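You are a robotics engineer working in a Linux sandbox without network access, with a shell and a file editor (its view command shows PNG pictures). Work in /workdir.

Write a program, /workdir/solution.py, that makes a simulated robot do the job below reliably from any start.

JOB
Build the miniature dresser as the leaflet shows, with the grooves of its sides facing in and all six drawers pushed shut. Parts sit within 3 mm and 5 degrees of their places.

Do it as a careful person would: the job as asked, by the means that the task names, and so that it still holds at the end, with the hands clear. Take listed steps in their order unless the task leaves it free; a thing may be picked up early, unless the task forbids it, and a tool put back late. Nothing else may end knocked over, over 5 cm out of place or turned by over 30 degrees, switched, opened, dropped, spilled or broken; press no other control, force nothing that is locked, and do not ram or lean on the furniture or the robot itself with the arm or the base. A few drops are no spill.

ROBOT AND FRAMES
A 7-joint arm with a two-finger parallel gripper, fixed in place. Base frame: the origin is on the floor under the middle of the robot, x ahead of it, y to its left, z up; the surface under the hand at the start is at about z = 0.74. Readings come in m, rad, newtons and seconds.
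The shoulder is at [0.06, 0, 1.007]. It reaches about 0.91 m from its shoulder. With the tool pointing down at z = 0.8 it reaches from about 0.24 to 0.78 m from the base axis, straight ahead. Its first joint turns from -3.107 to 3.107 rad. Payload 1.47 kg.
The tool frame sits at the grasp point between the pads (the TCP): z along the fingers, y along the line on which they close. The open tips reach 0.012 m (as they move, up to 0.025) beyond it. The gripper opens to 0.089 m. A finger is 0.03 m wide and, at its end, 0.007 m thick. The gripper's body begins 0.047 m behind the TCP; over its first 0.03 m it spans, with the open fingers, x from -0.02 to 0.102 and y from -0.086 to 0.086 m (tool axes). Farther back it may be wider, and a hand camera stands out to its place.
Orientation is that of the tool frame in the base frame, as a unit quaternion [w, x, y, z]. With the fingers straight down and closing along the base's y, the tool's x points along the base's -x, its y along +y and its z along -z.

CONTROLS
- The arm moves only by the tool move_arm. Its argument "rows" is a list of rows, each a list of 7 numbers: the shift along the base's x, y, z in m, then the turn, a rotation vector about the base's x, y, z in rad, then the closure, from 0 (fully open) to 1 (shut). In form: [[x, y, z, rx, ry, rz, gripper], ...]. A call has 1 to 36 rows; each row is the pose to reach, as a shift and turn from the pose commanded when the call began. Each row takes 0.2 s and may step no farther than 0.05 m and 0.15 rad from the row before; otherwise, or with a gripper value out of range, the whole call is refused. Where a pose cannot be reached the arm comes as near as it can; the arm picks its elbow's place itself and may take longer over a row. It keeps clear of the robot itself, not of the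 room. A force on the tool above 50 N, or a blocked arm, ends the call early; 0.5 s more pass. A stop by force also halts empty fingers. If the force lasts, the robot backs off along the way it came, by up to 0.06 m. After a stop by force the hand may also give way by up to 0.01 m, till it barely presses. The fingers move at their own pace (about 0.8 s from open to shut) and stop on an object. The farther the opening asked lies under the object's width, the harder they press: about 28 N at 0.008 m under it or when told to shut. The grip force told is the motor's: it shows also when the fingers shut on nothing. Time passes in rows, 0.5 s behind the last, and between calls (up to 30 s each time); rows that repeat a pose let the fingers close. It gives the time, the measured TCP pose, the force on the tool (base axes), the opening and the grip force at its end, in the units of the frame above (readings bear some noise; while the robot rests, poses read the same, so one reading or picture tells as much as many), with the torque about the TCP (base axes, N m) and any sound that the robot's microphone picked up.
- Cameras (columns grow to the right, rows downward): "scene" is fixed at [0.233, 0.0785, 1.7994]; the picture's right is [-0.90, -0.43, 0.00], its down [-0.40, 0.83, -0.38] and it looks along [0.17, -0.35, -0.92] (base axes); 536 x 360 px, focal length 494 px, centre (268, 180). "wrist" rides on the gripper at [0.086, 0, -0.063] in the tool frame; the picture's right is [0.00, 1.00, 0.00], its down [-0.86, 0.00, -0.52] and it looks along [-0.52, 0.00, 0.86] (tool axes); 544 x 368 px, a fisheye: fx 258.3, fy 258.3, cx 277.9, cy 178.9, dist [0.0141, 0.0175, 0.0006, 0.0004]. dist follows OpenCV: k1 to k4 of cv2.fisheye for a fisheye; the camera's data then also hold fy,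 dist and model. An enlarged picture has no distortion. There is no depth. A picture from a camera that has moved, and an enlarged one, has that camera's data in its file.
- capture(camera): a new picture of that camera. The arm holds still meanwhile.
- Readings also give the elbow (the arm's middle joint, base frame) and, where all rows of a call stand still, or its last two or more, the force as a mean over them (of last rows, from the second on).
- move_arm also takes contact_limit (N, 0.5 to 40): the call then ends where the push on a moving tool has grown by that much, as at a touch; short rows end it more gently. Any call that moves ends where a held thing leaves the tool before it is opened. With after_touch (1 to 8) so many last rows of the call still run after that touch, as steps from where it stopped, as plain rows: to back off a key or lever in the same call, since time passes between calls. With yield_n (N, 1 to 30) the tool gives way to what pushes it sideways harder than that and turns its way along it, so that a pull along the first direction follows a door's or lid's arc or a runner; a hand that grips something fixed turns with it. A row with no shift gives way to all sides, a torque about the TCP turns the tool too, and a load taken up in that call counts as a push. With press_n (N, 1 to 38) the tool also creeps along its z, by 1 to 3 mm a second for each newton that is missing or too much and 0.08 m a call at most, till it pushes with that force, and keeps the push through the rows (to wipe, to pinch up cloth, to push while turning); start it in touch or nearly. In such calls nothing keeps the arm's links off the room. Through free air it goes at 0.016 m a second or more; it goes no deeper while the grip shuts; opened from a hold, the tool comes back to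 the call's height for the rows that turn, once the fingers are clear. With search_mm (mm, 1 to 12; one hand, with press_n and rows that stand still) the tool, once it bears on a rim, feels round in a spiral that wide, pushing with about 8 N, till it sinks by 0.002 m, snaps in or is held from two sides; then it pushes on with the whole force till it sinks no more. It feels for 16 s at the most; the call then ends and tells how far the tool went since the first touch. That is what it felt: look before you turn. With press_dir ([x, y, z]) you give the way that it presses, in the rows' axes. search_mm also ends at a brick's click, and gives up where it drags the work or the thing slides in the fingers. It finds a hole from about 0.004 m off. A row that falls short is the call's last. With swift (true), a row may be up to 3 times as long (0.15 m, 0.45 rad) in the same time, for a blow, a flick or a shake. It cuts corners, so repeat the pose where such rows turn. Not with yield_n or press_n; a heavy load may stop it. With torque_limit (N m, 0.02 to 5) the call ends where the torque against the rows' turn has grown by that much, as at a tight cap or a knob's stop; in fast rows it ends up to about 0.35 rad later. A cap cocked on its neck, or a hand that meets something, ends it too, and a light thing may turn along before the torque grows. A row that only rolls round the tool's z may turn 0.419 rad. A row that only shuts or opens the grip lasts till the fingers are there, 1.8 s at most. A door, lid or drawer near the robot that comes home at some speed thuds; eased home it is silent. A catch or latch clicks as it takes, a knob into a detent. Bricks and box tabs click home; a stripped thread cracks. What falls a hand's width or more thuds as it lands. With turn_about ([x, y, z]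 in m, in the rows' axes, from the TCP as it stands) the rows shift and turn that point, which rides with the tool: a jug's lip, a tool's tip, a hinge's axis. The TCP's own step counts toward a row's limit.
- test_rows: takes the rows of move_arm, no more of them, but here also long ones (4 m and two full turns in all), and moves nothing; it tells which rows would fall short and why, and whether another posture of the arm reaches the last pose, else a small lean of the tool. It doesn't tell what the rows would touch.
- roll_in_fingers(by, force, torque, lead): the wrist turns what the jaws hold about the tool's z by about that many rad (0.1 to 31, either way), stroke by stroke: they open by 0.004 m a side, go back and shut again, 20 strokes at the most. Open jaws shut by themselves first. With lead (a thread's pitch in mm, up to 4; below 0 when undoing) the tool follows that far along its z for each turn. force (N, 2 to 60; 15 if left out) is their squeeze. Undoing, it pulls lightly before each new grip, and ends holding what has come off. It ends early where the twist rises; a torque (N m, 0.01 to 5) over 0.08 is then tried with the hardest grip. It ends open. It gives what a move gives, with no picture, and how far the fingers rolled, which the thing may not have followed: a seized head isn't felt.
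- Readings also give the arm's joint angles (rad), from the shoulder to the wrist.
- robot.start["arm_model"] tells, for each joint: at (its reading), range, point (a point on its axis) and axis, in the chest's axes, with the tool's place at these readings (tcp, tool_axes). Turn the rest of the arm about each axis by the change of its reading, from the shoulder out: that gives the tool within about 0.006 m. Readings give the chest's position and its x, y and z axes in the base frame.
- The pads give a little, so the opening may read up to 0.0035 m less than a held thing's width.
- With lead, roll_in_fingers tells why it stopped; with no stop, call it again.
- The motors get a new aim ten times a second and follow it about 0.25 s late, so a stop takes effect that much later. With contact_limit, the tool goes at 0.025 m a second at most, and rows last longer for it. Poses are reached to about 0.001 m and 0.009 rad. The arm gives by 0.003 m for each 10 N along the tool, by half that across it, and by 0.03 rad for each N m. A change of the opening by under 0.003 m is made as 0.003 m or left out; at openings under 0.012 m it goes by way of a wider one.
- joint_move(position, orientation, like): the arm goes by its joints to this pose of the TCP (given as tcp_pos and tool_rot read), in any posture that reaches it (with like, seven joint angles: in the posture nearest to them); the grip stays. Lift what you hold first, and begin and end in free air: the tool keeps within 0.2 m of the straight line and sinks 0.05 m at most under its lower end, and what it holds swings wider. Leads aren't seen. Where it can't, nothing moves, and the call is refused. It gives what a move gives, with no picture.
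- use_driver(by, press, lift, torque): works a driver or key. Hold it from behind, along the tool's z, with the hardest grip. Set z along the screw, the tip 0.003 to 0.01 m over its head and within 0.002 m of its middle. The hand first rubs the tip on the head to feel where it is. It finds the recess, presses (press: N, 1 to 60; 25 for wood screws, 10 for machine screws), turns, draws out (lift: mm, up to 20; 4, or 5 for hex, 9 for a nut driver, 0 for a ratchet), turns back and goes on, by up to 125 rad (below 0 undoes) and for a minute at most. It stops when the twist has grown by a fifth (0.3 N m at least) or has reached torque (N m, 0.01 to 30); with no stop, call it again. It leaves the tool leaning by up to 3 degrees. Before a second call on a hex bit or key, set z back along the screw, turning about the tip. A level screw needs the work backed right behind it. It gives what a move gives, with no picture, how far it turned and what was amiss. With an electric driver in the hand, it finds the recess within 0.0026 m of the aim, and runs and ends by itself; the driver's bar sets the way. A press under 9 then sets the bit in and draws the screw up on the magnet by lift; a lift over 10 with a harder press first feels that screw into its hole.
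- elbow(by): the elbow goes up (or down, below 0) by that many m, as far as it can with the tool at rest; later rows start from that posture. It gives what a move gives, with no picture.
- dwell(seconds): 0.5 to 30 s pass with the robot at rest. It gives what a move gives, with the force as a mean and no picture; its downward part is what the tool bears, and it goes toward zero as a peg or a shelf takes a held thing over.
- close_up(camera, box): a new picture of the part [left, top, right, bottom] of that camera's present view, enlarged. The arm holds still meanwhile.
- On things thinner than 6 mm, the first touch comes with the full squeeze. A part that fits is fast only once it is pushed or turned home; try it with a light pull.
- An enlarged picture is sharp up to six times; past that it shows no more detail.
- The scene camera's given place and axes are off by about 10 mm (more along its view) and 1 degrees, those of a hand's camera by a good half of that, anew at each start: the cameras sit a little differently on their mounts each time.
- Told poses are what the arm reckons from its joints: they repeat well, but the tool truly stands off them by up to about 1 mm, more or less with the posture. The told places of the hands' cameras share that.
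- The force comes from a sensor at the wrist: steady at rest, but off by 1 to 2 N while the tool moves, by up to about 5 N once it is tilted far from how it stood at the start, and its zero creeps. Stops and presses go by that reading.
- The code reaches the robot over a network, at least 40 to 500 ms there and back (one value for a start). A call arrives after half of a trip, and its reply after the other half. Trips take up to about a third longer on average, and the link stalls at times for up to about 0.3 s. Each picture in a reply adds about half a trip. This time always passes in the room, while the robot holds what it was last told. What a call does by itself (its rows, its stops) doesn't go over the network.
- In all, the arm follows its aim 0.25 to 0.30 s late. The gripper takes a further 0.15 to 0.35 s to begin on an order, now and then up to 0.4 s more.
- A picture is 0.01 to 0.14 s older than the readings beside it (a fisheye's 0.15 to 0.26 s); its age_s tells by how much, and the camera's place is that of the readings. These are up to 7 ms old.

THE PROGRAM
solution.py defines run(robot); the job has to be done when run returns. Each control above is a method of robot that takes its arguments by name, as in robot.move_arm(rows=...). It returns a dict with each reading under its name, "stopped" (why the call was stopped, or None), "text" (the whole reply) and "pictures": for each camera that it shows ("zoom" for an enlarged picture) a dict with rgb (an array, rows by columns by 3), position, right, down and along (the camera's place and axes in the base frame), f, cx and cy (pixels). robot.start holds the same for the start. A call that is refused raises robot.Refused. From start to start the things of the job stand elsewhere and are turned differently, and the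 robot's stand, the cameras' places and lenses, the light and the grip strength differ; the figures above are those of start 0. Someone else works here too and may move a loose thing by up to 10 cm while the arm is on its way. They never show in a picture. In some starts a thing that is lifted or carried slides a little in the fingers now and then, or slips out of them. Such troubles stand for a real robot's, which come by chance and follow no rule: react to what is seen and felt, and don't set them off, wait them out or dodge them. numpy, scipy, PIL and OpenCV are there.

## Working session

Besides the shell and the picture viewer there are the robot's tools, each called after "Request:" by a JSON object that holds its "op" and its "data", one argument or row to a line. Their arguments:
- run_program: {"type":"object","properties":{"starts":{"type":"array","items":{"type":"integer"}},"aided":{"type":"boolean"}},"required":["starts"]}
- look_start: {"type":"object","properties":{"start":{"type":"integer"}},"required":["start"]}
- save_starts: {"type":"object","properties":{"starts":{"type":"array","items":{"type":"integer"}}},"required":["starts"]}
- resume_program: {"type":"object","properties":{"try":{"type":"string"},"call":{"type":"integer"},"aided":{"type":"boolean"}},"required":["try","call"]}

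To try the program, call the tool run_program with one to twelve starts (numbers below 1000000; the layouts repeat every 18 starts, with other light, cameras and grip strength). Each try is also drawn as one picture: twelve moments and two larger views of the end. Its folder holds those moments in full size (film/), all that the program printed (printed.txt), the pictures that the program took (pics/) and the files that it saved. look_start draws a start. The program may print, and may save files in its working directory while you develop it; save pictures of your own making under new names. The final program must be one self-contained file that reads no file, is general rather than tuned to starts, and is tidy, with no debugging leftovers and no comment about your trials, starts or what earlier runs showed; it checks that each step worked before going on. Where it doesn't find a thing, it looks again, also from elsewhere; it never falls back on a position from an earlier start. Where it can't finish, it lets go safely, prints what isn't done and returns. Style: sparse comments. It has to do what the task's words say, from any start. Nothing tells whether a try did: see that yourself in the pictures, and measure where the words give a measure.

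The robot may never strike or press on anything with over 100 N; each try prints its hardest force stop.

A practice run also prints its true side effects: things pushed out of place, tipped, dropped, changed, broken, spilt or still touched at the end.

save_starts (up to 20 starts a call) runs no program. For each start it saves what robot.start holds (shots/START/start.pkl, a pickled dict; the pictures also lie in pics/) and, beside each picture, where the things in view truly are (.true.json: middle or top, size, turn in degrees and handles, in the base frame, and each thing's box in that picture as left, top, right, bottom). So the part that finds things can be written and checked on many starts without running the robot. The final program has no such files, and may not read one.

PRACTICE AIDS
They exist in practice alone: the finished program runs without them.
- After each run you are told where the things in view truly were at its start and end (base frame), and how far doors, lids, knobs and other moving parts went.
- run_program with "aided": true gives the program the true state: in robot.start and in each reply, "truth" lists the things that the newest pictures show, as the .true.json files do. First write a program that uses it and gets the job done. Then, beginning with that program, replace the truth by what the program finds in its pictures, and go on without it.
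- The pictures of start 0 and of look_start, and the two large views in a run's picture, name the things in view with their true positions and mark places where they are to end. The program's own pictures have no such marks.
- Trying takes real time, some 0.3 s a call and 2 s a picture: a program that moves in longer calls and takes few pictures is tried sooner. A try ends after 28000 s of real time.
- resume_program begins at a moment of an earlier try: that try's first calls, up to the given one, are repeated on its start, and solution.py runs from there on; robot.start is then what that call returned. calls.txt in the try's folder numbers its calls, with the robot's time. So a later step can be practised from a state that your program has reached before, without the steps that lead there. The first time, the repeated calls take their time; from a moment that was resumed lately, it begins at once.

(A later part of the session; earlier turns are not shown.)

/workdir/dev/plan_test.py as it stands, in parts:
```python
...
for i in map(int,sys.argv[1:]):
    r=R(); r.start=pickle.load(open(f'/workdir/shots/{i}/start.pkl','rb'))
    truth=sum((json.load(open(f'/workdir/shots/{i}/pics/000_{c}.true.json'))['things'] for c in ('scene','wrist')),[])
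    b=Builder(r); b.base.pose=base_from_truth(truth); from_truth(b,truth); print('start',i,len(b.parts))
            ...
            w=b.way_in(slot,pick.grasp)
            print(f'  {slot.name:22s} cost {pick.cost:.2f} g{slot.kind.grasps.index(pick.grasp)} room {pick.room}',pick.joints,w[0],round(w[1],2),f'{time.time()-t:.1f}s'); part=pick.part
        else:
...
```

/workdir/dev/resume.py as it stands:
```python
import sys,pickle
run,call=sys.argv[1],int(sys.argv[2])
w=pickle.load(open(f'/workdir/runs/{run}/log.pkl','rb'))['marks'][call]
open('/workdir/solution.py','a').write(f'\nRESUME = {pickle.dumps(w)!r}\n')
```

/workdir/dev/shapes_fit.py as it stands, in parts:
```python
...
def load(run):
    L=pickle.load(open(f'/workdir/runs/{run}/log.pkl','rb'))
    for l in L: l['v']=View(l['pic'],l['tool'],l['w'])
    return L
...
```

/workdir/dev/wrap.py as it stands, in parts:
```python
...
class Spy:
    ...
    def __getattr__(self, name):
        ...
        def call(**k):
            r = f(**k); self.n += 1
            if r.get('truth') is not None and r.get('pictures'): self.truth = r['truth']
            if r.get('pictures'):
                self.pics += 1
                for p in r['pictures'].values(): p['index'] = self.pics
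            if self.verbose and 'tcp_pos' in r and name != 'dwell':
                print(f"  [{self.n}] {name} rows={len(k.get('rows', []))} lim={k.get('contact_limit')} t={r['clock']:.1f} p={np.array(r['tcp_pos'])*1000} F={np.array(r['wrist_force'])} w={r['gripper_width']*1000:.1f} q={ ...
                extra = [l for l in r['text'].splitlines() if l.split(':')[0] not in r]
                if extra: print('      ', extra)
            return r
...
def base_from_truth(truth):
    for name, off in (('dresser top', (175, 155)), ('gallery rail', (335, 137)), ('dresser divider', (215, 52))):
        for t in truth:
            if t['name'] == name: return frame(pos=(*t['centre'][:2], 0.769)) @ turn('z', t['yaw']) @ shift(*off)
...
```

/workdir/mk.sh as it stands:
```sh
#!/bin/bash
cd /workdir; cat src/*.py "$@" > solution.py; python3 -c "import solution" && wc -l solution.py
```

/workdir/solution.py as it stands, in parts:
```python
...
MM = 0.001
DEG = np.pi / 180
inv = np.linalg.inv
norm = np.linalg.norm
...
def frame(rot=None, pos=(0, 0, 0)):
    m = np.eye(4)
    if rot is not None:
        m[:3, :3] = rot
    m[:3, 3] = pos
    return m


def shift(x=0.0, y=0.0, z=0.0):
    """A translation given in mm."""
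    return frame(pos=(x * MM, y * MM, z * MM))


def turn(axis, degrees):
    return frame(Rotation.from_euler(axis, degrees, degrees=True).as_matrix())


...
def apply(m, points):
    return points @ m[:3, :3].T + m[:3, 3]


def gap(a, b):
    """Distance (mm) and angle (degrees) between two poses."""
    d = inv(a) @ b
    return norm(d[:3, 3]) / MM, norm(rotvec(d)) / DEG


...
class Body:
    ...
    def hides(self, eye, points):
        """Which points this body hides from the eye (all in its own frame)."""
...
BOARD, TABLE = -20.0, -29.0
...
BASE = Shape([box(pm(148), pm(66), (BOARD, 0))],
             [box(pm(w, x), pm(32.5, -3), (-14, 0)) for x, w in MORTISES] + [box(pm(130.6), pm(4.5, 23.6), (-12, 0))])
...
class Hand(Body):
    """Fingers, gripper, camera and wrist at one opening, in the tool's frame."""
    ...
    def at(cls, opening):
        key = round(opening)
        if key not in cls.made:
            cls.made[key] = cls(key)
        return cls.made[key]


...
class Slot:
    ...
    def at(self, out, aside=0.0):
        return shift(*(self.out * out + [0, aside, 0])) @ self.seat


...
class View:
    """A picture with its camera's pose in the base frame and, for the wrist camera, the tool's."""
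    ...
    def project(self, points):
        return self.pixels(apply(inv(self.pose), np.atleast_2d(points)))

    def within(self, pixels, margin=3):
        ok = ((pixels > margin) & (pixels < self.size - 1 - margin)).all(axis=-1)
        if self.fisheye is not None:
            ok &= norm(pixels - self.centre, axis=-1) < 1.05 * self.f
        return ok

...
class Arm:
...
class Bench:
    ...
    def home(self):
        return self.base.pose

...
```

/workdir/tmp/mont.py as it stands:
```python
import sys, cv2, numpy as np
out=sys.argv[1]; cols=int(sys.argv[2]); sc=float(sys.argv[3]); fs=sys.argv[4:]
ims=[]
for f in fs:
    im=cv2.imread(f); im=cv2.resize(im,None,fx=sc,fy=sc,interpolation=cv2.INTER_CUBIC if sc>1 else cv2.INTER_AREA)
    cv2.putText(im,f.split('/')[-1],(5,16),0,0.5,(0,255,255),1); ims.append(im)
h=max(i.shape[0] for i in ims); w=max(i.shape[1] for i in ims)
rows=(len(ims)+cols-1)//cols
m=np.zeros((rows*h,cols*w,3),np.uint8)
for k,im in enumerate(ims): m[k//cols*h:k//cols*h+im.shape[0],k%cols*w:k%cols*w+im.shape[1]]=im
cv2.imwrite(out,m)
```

```bash
cd /workdir; grep -v "^  \[" runs/012_start3/printed.txt | grep -v "planned\|mark" | cut -c1-150 | head -120
```

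```text
== back
  fit 1 @9 back: d=[-0.33 -1.6   0.09][ 1.44  0.15 -0.14] err=[0.82 0.09 0.73][0.1  0.46 0.1 ] sup=0.69 n=251 0.15s
  fit 2 @14 back held: d=[-0.74  0.36 -0.61][0.23 0.34 0.13] err=[0.81 0.1  0.79][0.2  0.37 0.17] sup=0.59 n=138 0.04s
  fit 3 @20 back held: d=[ 1.32 -0.27  0.63][-0.01  0.26 -0.11] err=[0.87 0.11 0.92][0.21 0.46 0.18] sup=0.76 n=122 0.05s
  fit 4 @20 base+: d=[-0.21  0.42 -0.42][-0.01 -0.03  0.12] err=[0.19 0.18 0.21][0.08 0.08 0.13] sup=0.74 n=333 0.13s
  fit 5 @23 back held: d=[ 0.22  0.36 -0.57][-0.03  0.01  0.04] err=[0.85 0.11 0.91][0.21 0.45 0.19] sup=0.74 n=122 0.04s
  fit 6 @23 base+: d=[-0.43  0.54 -0.47][-0.02 -0.    0.11] err=[0.18 0.18 0.21][0.08 0.08 0.13] sup=0.79 n=285 0.11s
   ended [-0.71 -0.08  0.15] [ 0.6 -1.4  2.3] None
  fit 7 @32 back: d=[-0.71  1.97 -0.51][-2.06  0.41  0.03] err=[1.14 0.1  0.86][0.12 0.48 0.09] sup=0.65 n=245 0.10s
== top
  fit 8 @37 top: d=[-0.77  0.05  0.28][-0.07  0.05 -0.19] err=[0.07 0.06 0.17][0.51 0.15 0.07] sup=0.82 n=363 0.12s
  fit 9 @42 top held: d=[-0.01 -0.12 -0.54][ 0.14 -0.07  0.07] err=[0.06 0.08 0.1 ][0.34 0.1  0.08] sup=0.82 n=339 0.12s
  fit 10 @46 top held: d=[-0.03 -0.21  0.36][ 0.17 -0.11  0.01] err=[0.07 0.09 0.12][0.38 0.12 0.1 ] sup=0.83 n=304 0.13s
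  fit 11 @46 base+: d=[-0.27  0.81 -0.04][ 0.   -0.01 -0.02] err=[0.15 0.27 0.43][0.1  0.08 0.18] sup=0.69 n=117 0.08s
  fit 12 @49 top held: d=[ 0.11 -0.07  0.08][ 0.07 -0.    0.03] err=[0.07 0.09 0.12][0.38 0.12 0.1 ] sup=0.83 n=300 0.12s
  fit 13 @49 base+: d=[-0.28  0.62 -0.11][-0.   -0.02 -0.04] err=[0.16 0.27 0.43][0.1  0.08 0.18] sup=0.75 n=105 0.08s
   ended [-0.04  0.2  -0.4 ] [-0.3 -0.7  1.8] None
  fit 14 @58 top: d=[-0.52  0.87 -0.21][ 0.04  0.01 -0.11] err=[0.07 0.06 0.17][0.51 0.15 0.07] sup=0.89 n=329 0.12s
== lower left shelf
  fit 15 @64 shelf: d=[-0.98  0.12  0.88][-0.11  0.11 -0.22] err=[0.04 0.18 0.17][0.12 0.21 0.18] sup=0.85 n=351 0.09s
  fit 16 @69 shelf held: d=[-0.58 -1.1   0.06][ 0.25 -0.11 -0.1 ] err=[0.28 0.18 0.27][0.22 0.14 0.25] sup=0.86 n=331 0.13s
  fit 17 @75 shelf held: d=[0.02 0.82 0.15][-0.49  0.   -0.61] err=[0.27 0.15 0.27][0.22 0.16 0.24] sup=0.85 n=306 0.12s
  fit 18 @75 base+: d=[0.37 0.64 0.09][-0.03  0.02 -0.  ] err=[0.05 0.15 0.1 ][0.09 0.07 0.11] sup=0.71 n=397 0.10s
  fit 19 @78 shelf held: d=[0.02 0.22 0.02][0.02 0.01 0.19] err=[0.3  0.17 0.3 ][0.23 0.17 0.25] sup=0.84 n=296 0.11s
  fit 20 @78 base+: d=[ 0.49  1.   -0.37][-0.02  0.05 -0.05] err=[0.05 0.14 0.08][0.09 0.06 0.13] sup=0.74 n=359 0.10s
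   ended [  0.28 -17.35   0.35] [-1.  -0.9  0.6] None
   pushed [-0.38 -0.24 -0.51] [-0.4 -0.5  0.5] None
  fit 21 @91 shelf: d=[ 0.   -0.51  0.25][-0.04  0.08 -0.01] err=[1.5  1.17 0.69][0.3  0.56 0.86] sup=0.91 n=157 0.08s
== lower right shelf
  fit 22 @97 shelf: d=[-0.39  0.18  0.73][-0.01 -0.01 -0.18] err=[0.05 0.18 0.17][0.12 0.21 0.18] sup=0.86 n=349 0.14s
  fit 23 @102 shelf held: d=[-0.47 -0.39 -0.13][ 0.06 -0.13  0.07] err=[0.29 0.19 0.28][0.22 0.14 0.25] sup=0.90 n=320 0.12s
  fit 24 @107 shelf held: d=[0.25 0.85 0.32][-0.54 -0.08 -0.51] err=[0.31 0.18 0.3 ][0.24 0.17 0.26] sup=0.86 n=289 0.15s
  fit 25 @107 base+: d=[ 0.26  0.82 -0.14][-0.03  0.01  0.01] err=[0.05 0.15 0.1 ][0.09 0.07 0.13] sup=0.80 n=362 0.14s
  fit 26 @110 shelf held: d=[-0.37  0.07  0.13][ 0.12 -0.05  0.37] err=[0.32 0.18 0.31][0.24 0.18 0.27] sup=0.85 n=289 0.13s
  fit 27 @110 base+: d=[ 0.12  0.93 -0.08][-0.04  0.04 -0.01] err=[0.04 0.13 0.08][0.09 0.07 0.13] sup=0.75 n=368 0.14s
   ended [ -0.29 -17.47   0.51] [-0.6 -0.4  0.5] None
   pushed [-0.48  0.09 -0.03] [-0.4 -0.7  0.1] None
  fit 28 @123 shelf: d=[ 0.   -0.28  0.33][-0.01  0.02  0.01] err=[1.5  1.19 0.7 ][0.31 0.56 0.87] sup=0.90 n=154 0.08s
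== upper left shelf
  fit 29 @129 shelf: d=[-1.02  0.05  0.84][-0.15  0.05 -0.19] err=[0.04 0.18 0.17][0.12 0.21 0.17] sup=0.87 n=351 0.09s
  fit 30 @134 shelf held: d=[-0.16 -0.85 -0.09][0.53 0.01 0.25] err=[0.31 0.19 0.3 ][0.23 0.14 0.26] sup=0.82 n=333 0.14s
  fit 31 @140 shelf held: d=[0.17 0.78 0.38][-0.63 -0.08 -0.59] err=[0.3  0.17 0.29][0.23 0.17 0.25] sup=0.87 n=295 0.14s
  fit 32 @140 base+: d=[ 0.    1.11 -0.17][ 0.04 -0.   -0.02] err=[0.05 0.13 0.04][0.06 0.05 0.11] sup=0.71 n=602 0.17s
  fit 33 @143 shelf held: d=[ 0.12 -0.03 -0.01][0.12 0.01 0.1 ] err=[0.31 0.18 0.3 ][0.23 0.17 0.25] sup=0.89 n=298 0.13s
  fit 34 @143 base+: d=[ 0.22  1.1  -0.24][-0.03  0.03 -0.08] err=[0.05 0.11 0.04][0.05 0.04 0.11] sup=0.70 n=714 0.16s
   ended [  0.08 -17.26   0.23] [-0.7 -0.5  0.1] None
   pushed [-0.85  0.34 -0.6 ] [-0.9 -0.3  0. ] None
  fit 35 @156 shelf: d=[ 0.   -0.32  0.4 ][-0.1   0.17 -0.09] err=[1.5  1.18 0.7 ][0.31 0.57 0.87] sup=0.88 n=155 0.08s
== upper right shelf
  fit 36 @162 shelf: d=[-0.65 -0.05  0.88][-0.14  0.01 -0.17] err=[0.04 0.18 0.17][0.12 0.21 0.18] sup=0.86 n=351 0.08s
  fit 37 @167 shelf held: d=[ 0.23 -0.27  0.29][ 0.11 -0.12  0.03] err=[0.23 0.14 0.22][0.19 0.12 0.21] sup=0.83 n=346 0.13s
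  fit 38 @172 shelf held: d=[0.25 0.85 0.34][-0.29 -0.01 -0.4 ] err=[0.28 0.17 0.28][0.23 0.17 0.24] sup=0.85 n=299 0.13s
  fit 39 @172 base+: d=[-0.09  0.96 -0.36][ 0.1   0.04 -0.  ] err=[0.05 0.13 0.04][0.07 0.05 0.12] sup=0.71 n=572 0.16s
  fit 40 @175 shelf held: d=[-0.3   0.12 -0.15][ 0.08 -0.04  0.13] err=[0.29 0.17 0.29][0.23 0.17 0.24] sup=0.84 n=298 0.09s
  fit 41 @175 base+: d=[ 0.01  1.16 -0.24][0.01 0.03 0.03] err=[0.04 0.11 0.04][0.05 0.04 0.1 ] sup=0.72 n=726 0.15s
   ended [  0.44 -17.37   0.18] [-1.5 -0.3  0.3] None
   pushed [-0.1   0.16  0.04] [-1.  -0.2  0.5] None
  fit 42 @188 shelf: d=[ 0.    0.06 -1.24][-2.81  0.02 -0.05] err=[1.5  1.18 0.71][0.28 0.57 0.89] sup=0.84 n=155 0.08s
== bottom left drawer
  fit 43 @192 drawer: d=[-0.62 -0.49 -0.05][-0.12 -0.27  0.23] err=[0.14 0.07 0.13][0.16 0.11 0.13] sup=0.64 n=530 0.12s
  fit 44 @197 drawer held: d=[-1.24 -0.9   0.39][ 0.1  -0.13 -0.16] err=[0.15 0.09 0.13][0.17 0.1  0.18] sup=0.70 n=365 0.09s
  fit 45 @201 drawer held: d=[ 0.07  1.19 -0.04][-0.31 -0.14 -0.14] err=[0.17 0.12 0.14][0.22 0.12 0.22] sup=0.76 n=296 0.10s
  fit 46 @201 base+: d=[-0.02  1.   -0.17][ 0.02  0.03 -0.01] err=[0.07 0.22 0.08][0.09 0.08 0.17] sup=0.66 n=350 0.12s
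  fit 47 @204 drawer held: d=[-0.09  0.05 -0.16][0.28 0.14 0.28] err=[0.16 0.1  0.14][0.2  0.11 0.2 ] sup=0.80 n=296 0.11s
  fit 48 @204 base+: d=[ 0.01  1.18 -0.11][0.01 0.02 0.01] err=[0.07 0.21 0.08][0.08 0.08 0.16] sup=0.66 n=312 0.16s
   ended [ -0.45 -23.09  -0.38] [-1.1 -0.3  0.9] None
   pushed [-0.7   0.49  0.33] [-1.1 -0.4  0.7] None
  fit 49 @217 drawer: d=[-0.    1.38  0.61][1.38 0.06 0.05] err=[1.5  1.05 0.88][0.69 0.64 0.9 ] sup=0.92 n=61 0.05s
== bottom right drawer
  fit 50 @225 drawer: d=[-0.84 -0.39 -0.15][0.35 0.13 0.15] err=[0.06 0.11 0.11][0.11 0.16 0.12] sup=0.68 n=530 0.13s
  fit 51 @230 drawer held: d=[-0.41  0.36  0.32][-0.24 -0.04  0.44] err=[0.15 0.09 0.13][0.17 0.1  0.18] sup=0.75 n=364 0.09s
  fit 52 @237 drawer held: d=[0.09 0.04 0.15][ 0.09 -0.04  0.25] err=[0.16 0.09 0.14][0.19 0.12 0.19] sup=0.77 n=296 0.11s
  fit 53 @237 base+: d=[-0.06  0.25 -0.07][-0.08  0.02 -0.06] err=[0.06 0.21 0.08][0.08 0.08 0.14] sup=0.62 n=422 0.14s
  fit 54 @240 drawer held: d=[ 0.13 -0.01 -0.45][0.11 0.05 0.04] err=[0.16 0.09 0.14][0.2  0.12 0.19] sup=0.75 n=294 0.11s
  fit 55 @240 base+: d=[-0.19  0.41 -0.03][ 0.03  0.05 -0.13] err=[0.07 0.2  0.09][0.09 0.08 0.13] sup=0.52 n=374 0.14s
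   ended [ -0.01 -23.41  -0.03] [-1.2 -0.3  0.9] None
   pushed [-0.59 -0.12  0.13] [-1.  -0.7  0.6] None
  fit 56 @253 drawer: d=[0.   0.71 0.39][ 0.58  0.11 -0.11] err=[1.5  1.04 0.87][0.71 0.63 0.9 ] sup=0.89 n=61 0.05s
== middle left drawer
  fit 57 @259 drawer: d=[-0.8  -0.27 -0.32][0.02 0.69 0.07] err=[0.13 0.05 0.1 ][0.15 0.09 0.13] sup=0.77 n=518 0.11s
  fit 58 @264 drawer held: d=[-0.29  0.63 -0.46][0.01 0.18 0.09] err=[0.15 0.09 0.12][0.18 0.08 0.19] sup=0.74 n=354 0.09s
  fit 59 @270 drawer held: d=[ 0.83  0.27 -0.09][0.16 0.19 0.05] err=[0.16 0.1  0.14][0.2  0.11 0.2 ] sup=0.80 n=282 0.13s
  fit 60 @270 base+: d=[-0.1   1.23 -0.47][ 0.08  0.03 -0.02] err=[0.06 0.16 0.07][0.08 0.07 0.15] sup=0.79 n=405 0.21s
  fit 61 @273 drawer held: d=[-0.33 -0.01  0.08][ 0.18 -0.01  0.22] err=[0.17 0.1  0.15][0.2  0.12 0.2 ] sup=0.74 n=284 0.16s
  fit 62 @273 base+: d=[-0.01  0.94 -0.44][ 0.01 -0.03 -0.02] err=[0.06 0.13 0.04][0.07 0.07 0.14] sup=0.64 n=509 0.24s
   ended [ -0.25 -23.21  -0.05] [-1.1 -0.6  1.4] None
   pushed [-1.24 -0.61  0.03] [-1.1 -0.6  0.9] None
  fit 63 @286 drawer: d=[0.   1.36 0.81][1.05 0.05 0.  ] err=[1.5  1.04 0.87][0.71 0.64 0.9 ] sup=0.87 n=61 0.05s
== middle right drawer
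  fit 64 @293 drawer: d=[-1.32 -0.02 -0.52][0.15 0.66 0.14] err=[0.13 0.07 0.1 ][0.14 0.1  0.13] sup=0.75 n=516 0.14s
  fit 65 @298 drawer held: d=[-0.18  0.15 -0.35][0.04 0.3  0.04] err=[0.14 0.08 0.12][0.17 0.08 0.18] sup=0.79 n=353 0.08s
  fit 66 @305 drawer held: d=[ 0.49  0.48 -0.35][0.04 0.2  0.1 ] err=[0.16 0.1  0.14][0.2  0.11 0.2 ] sup=0.83 n=283 0.11s
  fit 67 @305 base+: d=[-0.14  0.67  0.43][ 0.04  0.04 -0.06] err=[0.06 0.16 0.08][0.09 0.07 0.14] sup=0.65 n=427 0.20s
  fit 68 @308 drawer held: d=[ 0.19  0.12 -0.14][ 0.19 -0.    0.27] err=[0.16 0.1  0.14][0.2  0.12 0.2 ] sup=0.79 n=281 0.13s
  fit 69 @308 base+: d=[-0.09  0.81  0.08][ 0.05  0.08 -0.05] err=[0.06 0.13 0.04][0.08 0.06 0.13] sup=0.54 n=523 0.21s
   ended [  0.57 -23.15  -0.35] [-1.4 -0.7  0.9] None
   pushed [-0.58  0.19 -0.29] [-1.3 -0.6  0.8] None
  fit 70 @321 drawer: d=[ 0.   -1.12 -0.64][-1.59 -0.08 -0.03] err=[1.5  0.71 0.64][0.66 0.56 0.89] sup=0.88 n=89 0.05s
== upper left drawer
  fit 71 @326 drawer: d=[-0.42 -1.95 -0.33][ 4.23  0.21 10.55] err=[0.29 0.13 0.23][0.4  0.13 0.43] sup=0.32 n=521 0.11s
Traceback (most recent call last):
  File "solution.py", line 1038, in run
    b.build()
    ~~~~~~~^^
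  File "solution.py", line 948, in build
    self.take(pick)
    ~~~~~~~~~^^^^^^
  File "solution.py", line 868, in take
    self.sight(part, (3, 3, 1, 1.5, 1.5, 3))
    ~~~~~~~~~~^^^^^^^^^^^^^^^^^^^^^^^^^^^^^^
  File "solution.py", line 860, in sight
    raise Trouble(f"the {part.kind.name} isn't where it was")
<run_path>.Trouble: the drawer isn't where it was
```

View /workdir/runs/012_start3/film.png

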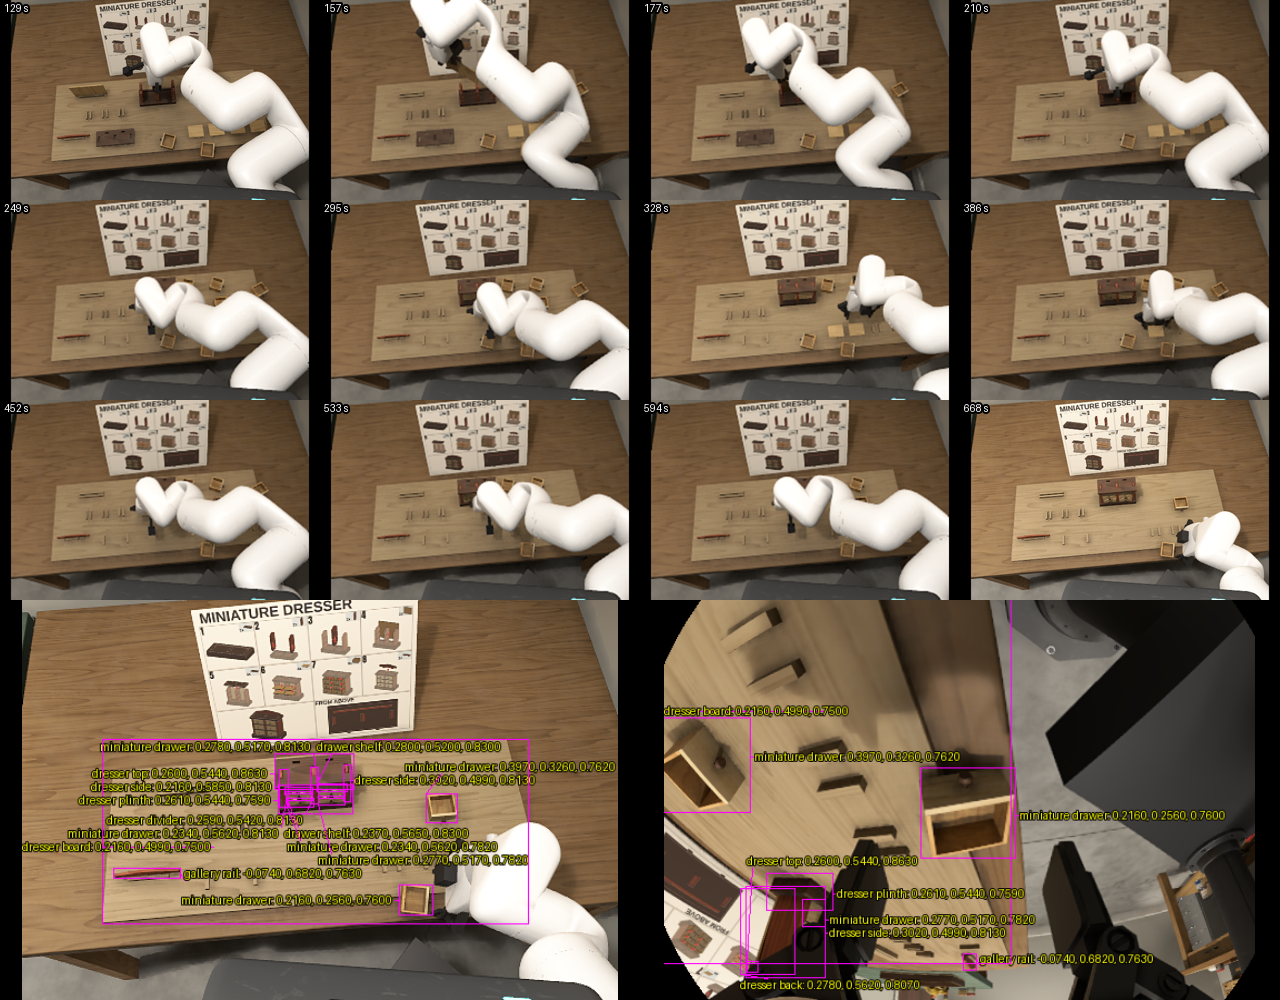

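```bash
cd /workdir; ls -la --time-style=full-iso runs/012_start3 | awk '{print $7,$9}' | sed -n '2,8p;70,90p'; ls -ld --time-style=full-iso runs/*; df -h /workdir | tail -1; python3 tmp/mont.py tmp/m.png 6 0.55 runs/012_start3/fit_0{01,02,03,04,07,08,10,11,14,15,17,18,21,42,43,45,46,49,55,63,67,69,70,71}_0.jpg
```

```text
15:12:31.491834781 .
15:03:32.463809012 ..
00:00:00.000000000 calls.txt
15:12:31.463834779 film
00:00:00.000000000 film.png
15:03:41.975263962 fit_001_0.jpg
15:03:49.972670619 fit_002_0.jpg
15:11:15.700387734 fit_064_0.jpg
15:11:22.862760936 fit_065_0.jpg
15:11:38.988027635 fit_066_0.jpg
15:11:39.200305851 fit_067_0.jpg
15:11:42.844135521 fit_068_0.jpg
15:11:43.070475248 fit_069_0.jpg
15:12:07.159243963 fit_070_0.jpg
15:12:14.247656436 fit_071_0.jpg
15:12:14.253339284 log.pkl
15:12:14.125278053 pics
15:12:14.247833956 printed.txt
15:03:32.472198371 solution.py
drwxr-xr-x 3 agent agent 4096 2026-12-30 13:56:12.591615881 +0000 runs/002_start1
drwxr-xr-x 4 agent agent 4096 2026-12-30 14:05:26.147642344 +0000 runs/003_start0
drwxr-xr-x 4 agent agent 4096 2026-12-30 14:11:43.111660365 +0000 runs/004_start13
drwxr-xr-x 4 agent agent 4096 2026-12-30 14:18:09.247678825 +0000 runs/005_start13
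drwxr-xr-x 4 agent agent 4096 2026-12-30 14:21:51.923689470 +0000 runs/006_start14
drwxr-xr-x 4 agent agent 4096 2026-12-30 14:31:12.691716279 +0000 runs/007_start13
drwxr-xr-x 4 agent agent 4096 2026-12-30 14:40:42.735743530 +0000 runs/008_start3
drwxr-xr-x 4 agent agent 4096 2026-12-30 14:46:37.655760498 +0000 runs/009_start3
drwxr-xr-x 3 agent agent 4096 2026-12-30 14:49:35.951769021 +0000 runs/010_start3
drwxr-xr-x 4 agent agent 4096 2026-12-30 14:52:24.055777058 +0000 runs/011_start3
drwxr-xr-x 4 agent agent 4096 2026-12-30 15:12:31.491834781 +0000 runs/012_start3
/dev/vda        252G  1.6G   80G   2% /
```

View /workdir/tmp/m.png

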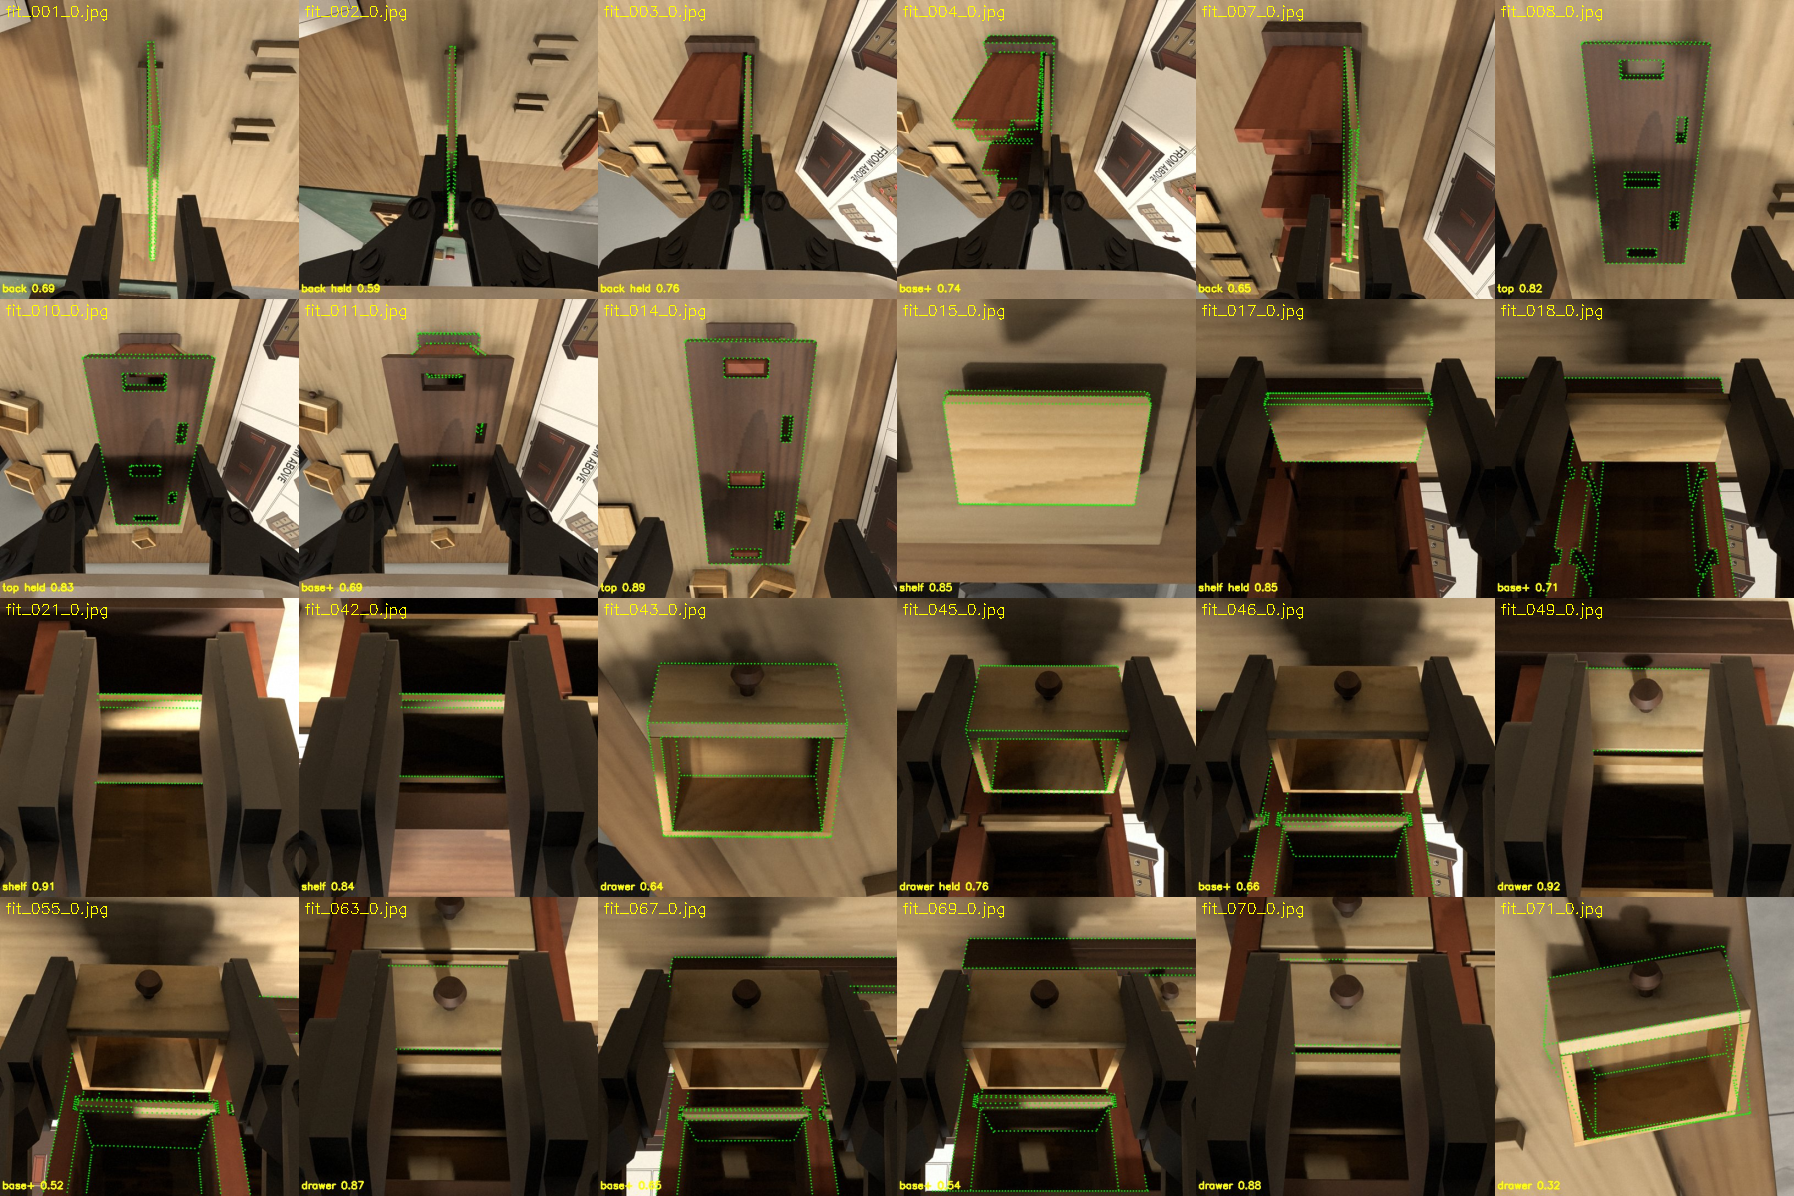

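```bash
cd /workdir
cat > src/35_search.py <<'E'
# ---------------------------------------------------------------- finding things

class Template:
    """A shape's edges as seen from above, when it rests on the board with this turn and this far (mm) above it."""

    LAYER = 4.5

    def __init__(self, shape, rot, lift=0.0):
        corners = apply(rot, shape.corners)
        middle = apply(rot, shape.middle)
        self.rest = frame(pos=(-middle[0], -middle[1], (BOARD + lift) * MM - corners[:, 2].min())) @ rot
        eyes = [apply(inv(self.rest), np.array([0.13 * np.cos(a), 0.13 * np.sin(a), 0.33])) for a in np.arange(8) * 0.785]
        index = np.flatnonzero((shape.rank % (6 if shape.radius > 0.05 else 5) == 0) & (shape.bend > 40))
        seen = np.mean([~shape.hides(eye, shape.points[index]) for eye in eyes], axis=0)
        seen *= np.where(shape.wood[index].mean(axis=1) > 0.5, 0.4, 1.0)
        index, seen = index[seen > 0.3], seen[seen > 0.3]
        points, along = apply(self.rest, shape.points[index]) / MM, shape.along[index] @ rot[:3, :3].T
        self.upright = np.abs(along[:, 2]) > 0.8
        layer = (points[:, 2] - BOARD) / self.LAYER
        self.layer = np.rint(np.where(self.upright, 4 * np.rint(layer / 4), layer)).astype(int)
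        self.points, self.angle = points[:, :2], np.arctan2(along[:, 1], along[:, 0])
        self.weight, self.radius = seen / seen.sum(), norm(self.points, axis=1).max()


class Chart:
    """The edges of several views laid onto level planes over an area (mm, in the frame `home`)."""

    def __init__(self, views, home, area, pitch=2.0):
        self.views, self.home, self.pitch, self.layers = views, home, pitch, {}
        self.xs, self.ys = (np.arange(a, b, pitch) for a, b in area)
        self.tensors = [self.tensor(view) for view in views]

    def tensor(self, view):
        """For each pixel: how surely it lies on an edge, times the edge's direction; and whether it counts."""
        height = view.pose[2, 3] - self.home[2, 3]
        scale = view.f * MM * max(0.5, -view.pose[2, 2]) / height
        light = np.log(view.smooth + 25)
        gx, gy = (cv2.Sobel(light, cv2.CV_32F, *order, scale=0.25) for order in ((1, 0), (0, 1)))
        tensor = np.dstack([(a * b).mean(axis=2) for a, b in ((gx, gx), (gx, gy), (gy, gy))])
        tensor /= tensor[..., :1] + tensor[..., 2:] + 0.07 ** 2
        tensor = cv2.GaussianBlur(tensor, (0, 0), max(0.4, 0.45 * self.pitch * scale))
        valid = view.within(np.dstack(np.meshgrid(*map(np.arange, view.size)))).astype(np.uint8)
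        for solid in Hand.at(view.opening).fingers.solids if view.tool is not None else ():
            outline = view.project(apply(view.tool, solid.points)).clip(-3000, 3000).astype(np.int32)
            cv2.fillConvexPoly(valid, cv2.convexHull(outline), 0)
        return np.dstack([tensor, cv2.erode(valid, np.ones((7, 7)))]).astype(np.float32)

    def layer(self, index):
        """Evidence at one height: for level edges (two maps, by twice their angle) and for upright ones."""
        if index not in self.layers:
            x, y = np.meshgrid(self.xs, self.ys)
            points = np.stack([x, y, 0 * x + BOARD + index * Template.LAYER], axis=-1) * MM
            total, count = np.zeros((3, *x.shape), np.float32), 0.1
            for view, tensor in zip(self.views, self.tensors):
                pixels = view.project(apply(self.home, points.reshape(-1, 3))).reshape(*x.shape, 2)
                pixels = pixels.clip(-1e4, 1e4).astype(np.float32)
                a, b, c, valid = np.moveaxis(cv2.remap(tensor, pixels, None, cv2.INTER_LINEAR), -1, 0)
                (uy, vy), (ux, vx) = (np.moveaxis(np.gradient(pixels, axis=k), -1, 0) for k in (0, 1))
                xx, xy, yy = (a * p * r + b * (p * s + q * r) + c * q * s
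                              for p, q, r, s in ((ux, vx, ux, vx), (ux, vx, uy, vy), (uy, vy, uy, vy)))
                gain = valid * (a + c) / (xx + yy + 1e-9)
                cos, sin = (yy - xx) * gain, -2 * xy * gain
                eye = apply(inv(self.home), view.pose[:3, 3]) / MM
                ray = 2 * np.arctan2(y - eye[1], x - eye[0])
                total += [cos, sin, cos * np.cos(ray) + sin * np.sin(ray)]
                count = count + valid
            self.layers[index] = (total / count).astype(np.float32)
        return self.layers[index]

    def find(self, template, count):
        """The best places for a template, as (score, pose)."""
        edge = int(template.radius / self.pitch) + 2
        maps = {k: np.pad(self.layer(k), ((0, 0), (edge, edge), (edge, edge))) for k in set(template.layer)}
        rows, columns = len(self.ys), len(self.xs)
        best, yaws = np.full((rows, columns), -1, np.float32), np.zeros((rows, columns))
        for yaw in np.linspace(0, 2 * np.pi, 4 * int(template.radius / self.pitch + 1), endpoint=False):
            rot = np.array([[np.cos(yaw), -np.sin(yaw)], [np.sin(yaw), np.cos(yaw)]])
            cells = np.rint(template.points @ rot.T / self.pitch).astype(int) + edge
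            angle = 2 * (template.angle + yaw)
            gains = np.c_[np.cos(angle), np.sin(angle), 0 * angle]
            gains = np.where(template.upright[:, None], [0, 0, 1], gains) * template.weight[:, None]
            score = np.zeros((rows, columns), np.float32)
            for (i, j), layer, gain in zip(cells, template.layer, gains):
                for k in np.flatnonzero(np.abs(gain) > 0.1 * np.abs(gain).max()):
                    cv2.scaleAdd(maps[layer][k, j:j + rows, i:i + columns], gain[k], score, score)
            yaws[score > best] = yaw
            best = np.maximum(best, score)
        found = []
        for _ in range(count):
            j, i = np.unravel_index(best.argmax(), best.shape)
            pose = self.home @ shift(self.xs[i], self.ys[j]) @ turn("z", yaws[j, i] / DEG) @ template.rest
            found.append((float(best[j, i]), pose))
            cv2.circle(best, (int(i), int(j)), int(22 / self.pitch), -1, -1)
        return found


E
./mk.sh dev/wrap.py; cat > tmp/fb.py <<'E'
import sys,pickle,json,time
sys.path.insert(0,'/workdir')
from solution import *
T=Template(BASE,np.eye(4)); print(len(T.points),set(T.layer))
for i in range(18):
    st=pickle.load(open(f'/workdir/shots/{i}/start.pkl','rb'))
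    truth=sum((json.load(open(f'/workdir/shots/{i}/pics/000_{c}.true.json'))['things'] for c in ('scene','wrist')),[])
    D=base_from_truth(truth)
    class R: start=st
    arm=Arm(R); out=[]
    for v in (View(st['pictures']['scene']),arm.view(st['pictures']['wrist'])):
        t=time.time(); c=Chart([v],shift(z=769),((-250,850),(-850,850)),4); f=c.find(T,3)
        out.append(' '.join(f'{s:.2f}:{norm(p[:3,3]-D[:3,3])/MM:4.0f}/{gap(p,D)[1]:3.0f}' for s,p in f)+f' {time.time()-t:.1f}s')
    print(i,' | '.join(out))
E
python3 tmp/fb.py; python3 tmp/mont.py tmp/m.png 6 0.55 $(for i in $(seq 0 17); do echo shots/$i/pics/000_wrist.png; done)
```

```text
1136 solution.py
236 {np.int64(0), np.int64(4)}
0 0.60:  15/  2 0.47: 176/  2 0.35: 225/178 0.7s | 0.49:   6/  2 0.37: 217/  2 0.36:  29/  2 0.7s
1 0.58:  21/  2 0.48: 194/178 0.41: 211/  2 0.7s | 0.60:   5/  2 0.35:  23/178 0.33: 197/  6 0.8s
2 0.55:   7/  4 0.40: 176/176 0.35: 229/  4 0.7s | 0.44:   9/  0 0.36:  31/  0 0.31:  74/  0 0.7s
3 0.64:   7/  2 0.49: 214/  2 0.41: 233/178 0.7s | 0.37: 203/  2 0.28:   8/  2 0.27: 192/  2 0.8s
4 0.60:  39/  0 0.44: 199/  9 0.40: 251/  4 0.7s | 0.44:  12/  4 0.33: 700/ 94 0.31: 710/ 86 0.8s
5 0.60:  28/  2 0.47: 188/178 0.34:  85/178 0.7s | 0.54:   7/  2 0.32: 236/  2 0.30:  19/  2 0.7s
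6 0.62:  16/  2 0.53: 153/  6 0.41: 223/  2 0.7s | 0.55:  15/  2 0.33:  32/  2 0.32: 194/  2 0.7s
7 0.55:  31/  0 0.40: 210/176 0.36: 504/133 0.7s | 0.57:   9/  0 0.35:  12/  4 0.32:  32/  0 0.7s
8 0.57:  25/  2 0.44: 232/178 0.36: 244/109 0.7s | 0.54:  11/  2 0.32: 212/  2 0.31:  14/  2 0.7s
9 0.64:  21/  2 0.52: 162/  6 0.38: 173/  2 0.7s | 0.58:   1/  2 0.35:  24/  2 0.34: 190/  2 0.7s
10 0.61:   6/  2 0.52: 159/  2 0.39: 523/ 41 0.7s | 0.52:   4/  2 0.36: 385/122 0.35: 349/122 0.7s
11 0.61:  17/  2 0.49: 167/  2 0.38: 240/178 0.7s | 0.39:  13/  2 0.30:  12/  2 0.30: 159/178 0.7s
12 0.61:  32/  2 0.47: 216/178 0.41:  51/  2 0.7s | 0.55:   6/  2 0.30:  14/178 0.29: 169/178 0.7s
13 0.59:  32/  4 0.46: 220/  4 0.36: 216/  0 0.7s | 0.55:  10/  0 0.38:  23/176 0.37:  25/  4 0.7s
14 0.61:  18/  2 0.51: 192/  2 0.38: 249/  2 0.7s | 0.57:  12/  2 0.35: 200/  2 0.35:  15/  2 0.7s
15 0.63:   3/  2 0.48: 211/178 0.39: 234/  2 0.7s | 0.58:   9/  2 0.38: 226/  2 0.31:  25/  2 0.7s
16 0.59:  15/  0 0.51: 158/176 0.41: 305/ 34 0.7s | 0.54:   6/  0 0.34: 186/  9 0.32:  26/  4 0.7s
17 0.47:  13/  2 0.46: 237/178 0.36:  29/  2 0.7s | 0.50:   4/  2 0.39: 197/  2 0.30:  24/  2 0.7s
```

View /workdir/tmp/m.png

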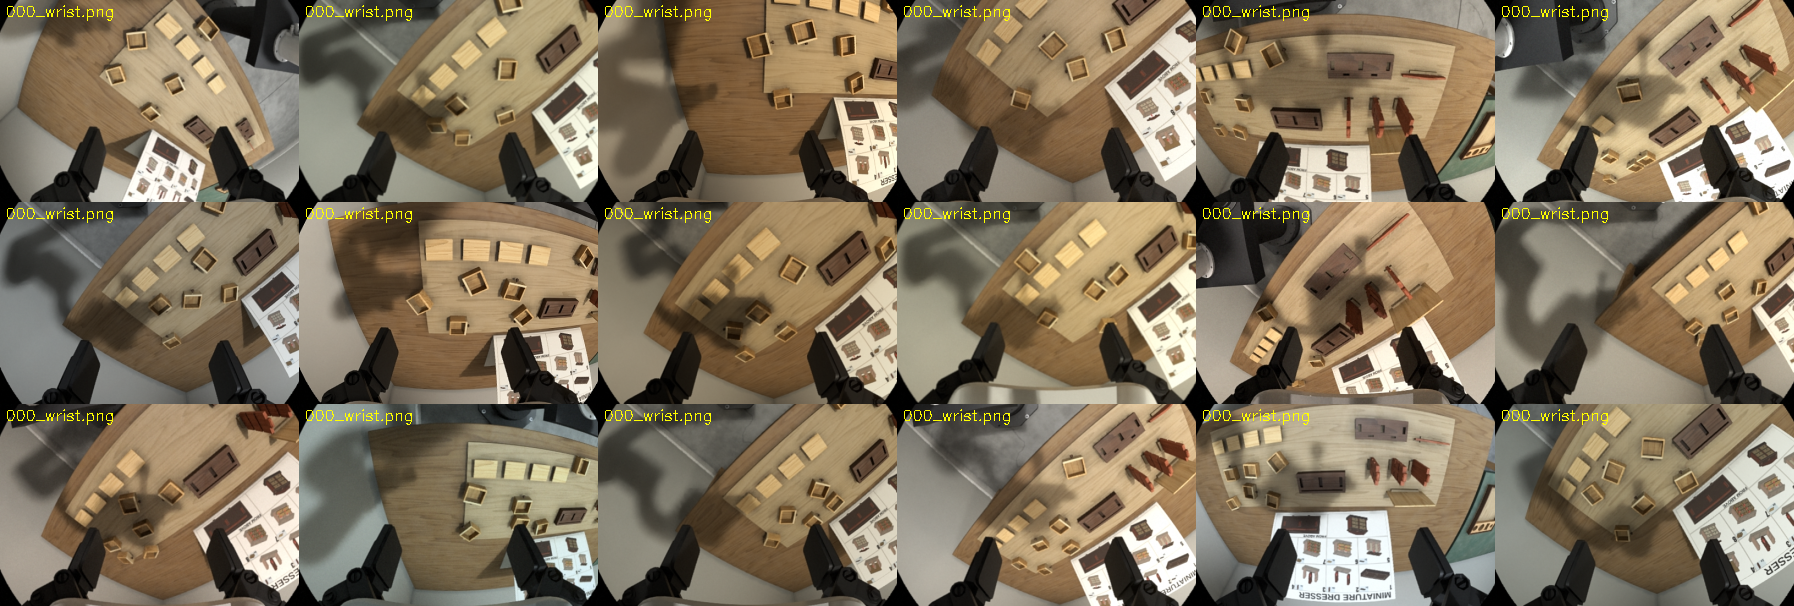

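```bash
cd /workdir; cat src/50_bench.py
```

```text
# ---------------------------------------------------------------- what stands where

class Bench:
    """The known parts, with clearance checks, routes and measurements."""

    def __init__(self, robot):
        self.robot, self.arm = robot, Arm(robot)
        self.base, self.parts = Part(KINDS["base"], np.eye(4)), []
        self.held, self.hold = None, np.eye(4)

    @property
    def home(self):
        return self.base.pose

    @property
    def built(self):
        return [self.base] + [p for p in self.parts if p.slot]

    def cloud(self, *skip):
        ridge = np.linspace([-320, 275, 275], [320, 275, 275], 33) * MM
        return np.vstack([apply(self.home, ridge)] + [apply(p.pose, p.kind.bulk.skin) for p in [self.base] + self.parts
                                                      if p is not self.held and p not in skip])

    def clearance(self, body, pose, cloud):
        corners = apply(inv(self.home) @ pose, body.corners)
        return min(body.distance(apply(inv(pose), cloud)), corners[:, 2].min() / MM - BOARD,
                   LEAFLET.depth(corners).min() / MM)

    def free(self, tool, cloud):
        """Clearance (mm) of the hand as it is now, and of what it holds, with the tool at this pose."""
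        least = self.clearance(Hand.at(self.arm.opening), tool, cloud)
        return min(least, self.clearance(self.held.kind.bulk, tool @ self.hold, cloud)) if self.held else least

    # ------------------------------------------------------------ routes

    def perch(self, tool, joints, height, cloud):
        """A reachable pose at this height, over the given one or nearer to the robot, with a free way to it."""
        rise = self.home[2, 3] + height * MM - tool[2, 3]
        if rise <= 0:
            return tool, joints
        inward = np.r_[(self.arm.chain.shoulder - tool[:3, 3])[:2], 0]
        least = min(self.free(tool, cloud), 6) - 0.5
        for pull in (0, 0.3, 0.6, 1.0, -0.4):
            high = frame(pos=rise * (pull * inward / norm(inward) + [0, 0, 1])) @ tool
            posture = self.arm.chain.solve(high, joints)
            if posture is not None and np.abs(posture - joints).max() < 1.2 and all(
                    self.free(between(tool, high, s), cloud) > least for s in np.linspace(0.1, 1, 8)):
                return high, posture
        return None

    def travel(self, goal, joints):
        """Rises as far as needed, swings over, and comes down to the goal."""
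        arm, cloud = self.arm, self.cloud()
        if np.abs(joints - arm.joints).max() < 0.35 and all(
                self.free(between(arm.aim, goal, s), cloud) > 8 for s in np.linspace(0, 1, 8)):
            return arm.go(goal)
        for height in (40, 80, 120, 160, 200, 230, 260, 300):
            first, second = self.perch(arm.aim, arm.joints, height, cloud), self.perch(goal, joints, height, cloud)
            if not (first and second):
                continue
            way = [first[0], *arm.sweep(first[1], second[1]), second[0]]
            if all(self.free(pose, cloud) > 12 + 50 * s * (1 - s) for pose, s in zip(way, np.linspace(0, 1, len(way)))):
                if not arm.move((way[0], 30), *((pose, 48) for pose in way)):
                    raise Trouble(f"the arm was stopped on its way ({arm.stopped or 'out of reach'})")
                arm.repose(second[1])
                return arm.go(goal) if second[0] is not goal else None
        raise Trouble("there is no free way")

    def vantage(self, point, distance, side, lean):
        """The tool's pose from which the camera looks at the point from this far."""
        rot = (self.home @ turn("z", side) @ DOWN @ turn("y", -lean))[:3, :3]
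        return frame(rot, point - rot @ (CAMERA @ shift(z=distance))[:3, 3])

    def posture(self, goal):
        found = self.arm.chain.postures(goal)
        return min(found, key=lambda q: 4 * abs(q[2]) + np.abs(q - self.arm.joints).max()) if found else None

    def visit(self, goal):
        joints = self.posture(goal)
        if joints is None or self.free(goal, self.cloud()) < 15:
            return False
        self.travel(goal, joints)
        return True

    # ------------------------------------------------------------ measurements

    def covers(self, view, part):
        """The bodies that may hide this part in the view."""
        camera, eye, found = inv(view.pose), view.pose[:3, 3], []
        ray = part.centre - eye
        for other in [self.base] + self.parts:
            share = np.clip((other.centre - eye) @ ray / (ray @ ray), 0, 1)
            if other is not part and (norm(eye + share * ray - other.centre)
                                      < other.kind.bulk.radius + share * part.kind.bulk.radius):
                found.append((other.kind.bulk, camera @ other.pose))
        if view.tool is not None:
            found.append((Hand.at(view.opening).fingers, camera @ view.tool))
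        return found

    def fit(self, parts, views, pivot, sigma, search=True):
        """Fits these parts, as one rigid group, to the views; `motion` is how far they were off."""
        sights = [(view, part.kind.shape,
                   lambda d, a=inv(view.pose) @ pivot, b=inv(pivot) @ part.pose: a @ twist(d) @ b,
                   self.covers(view, part)) for view in views for part in parts]
        fit = Fit(sights, spread(*sigma), search=search)
        fit.motion = pivot @ twist(fit.d) @ inv(pivot)
        return fit

    def measure(self, part, views, sigma):
        """Fits one part, with its doubts given in the dresser's axes."""
        fit = self.fit([part], views, frame(self.home[:3, :3], part.centre), sigma)
        fit.pose = fit.motion @ part.pose
        return fit

    def calibrate(self):
        """Looks at the base from all round, to learn its pose and how the camera truly sits on the hand."""
        views, seen = [], []
        for side, lean in ((90, -28), (45, 12), (0, -25), (-45, 12), (-90, -28), (-135, -10), (135, -10), (180, -28)):
            if len(views) < 5 and self.visit(self.vantage(self.home[:3, 3], 235, side, lean)):
                view = self.arm.look_at(self.base.corners, 20)
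                fit = self.measure(self.base, [view], (7, 7, 5, 1, 1, 1.5))
                if fit.support > 0.55:
                    views.append(view)
                    seen.append(apply(inv(view.pose) @ fit.pose, BASE.corners))
                    self.base.pose = level(between(self.home, fit.pose, 1 / len(views)))
        if len(views) < 3:
            raise Trouble("the base can't be seen well")
        home = self.home
        sigma = np.concatenate([spread(10, 10, 10, 0.1, 0.1, 3), spread(6, 6, 6, 0.7, 0.7, 0.7)]
                               + [spread(0.25, 0.25, 0.25, 0.04, 0.04, 0.04)] * len(views))
        sights = [(view, BASE, lambda d, v=view, k=12 + 6 * i:
                   inv(v.mounted(twist(d[6:12] + d[k:k + 6]))) @ home @ twist(d[:6]), self.covers(view, self.base))
                  for i, view in enumerate(views)]

        def misses(x):
            pixels = [v.pixels(apply(pose(x * sigma), BASE.corners)) - v.pixels(corners)
                      for (v, _, pose, _), corners in zip(sights, seen)]
            return np.r_[np.ravel(pixels), x]

        fit = Fit(sights, sigma, least_squares(misses, 0 * sigma).x * sigma, search=False)
        self.base.pose, self.arm.mount = home @ twist(fit.d[:6]), twist(fit.d[6:12])
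        return fit
```

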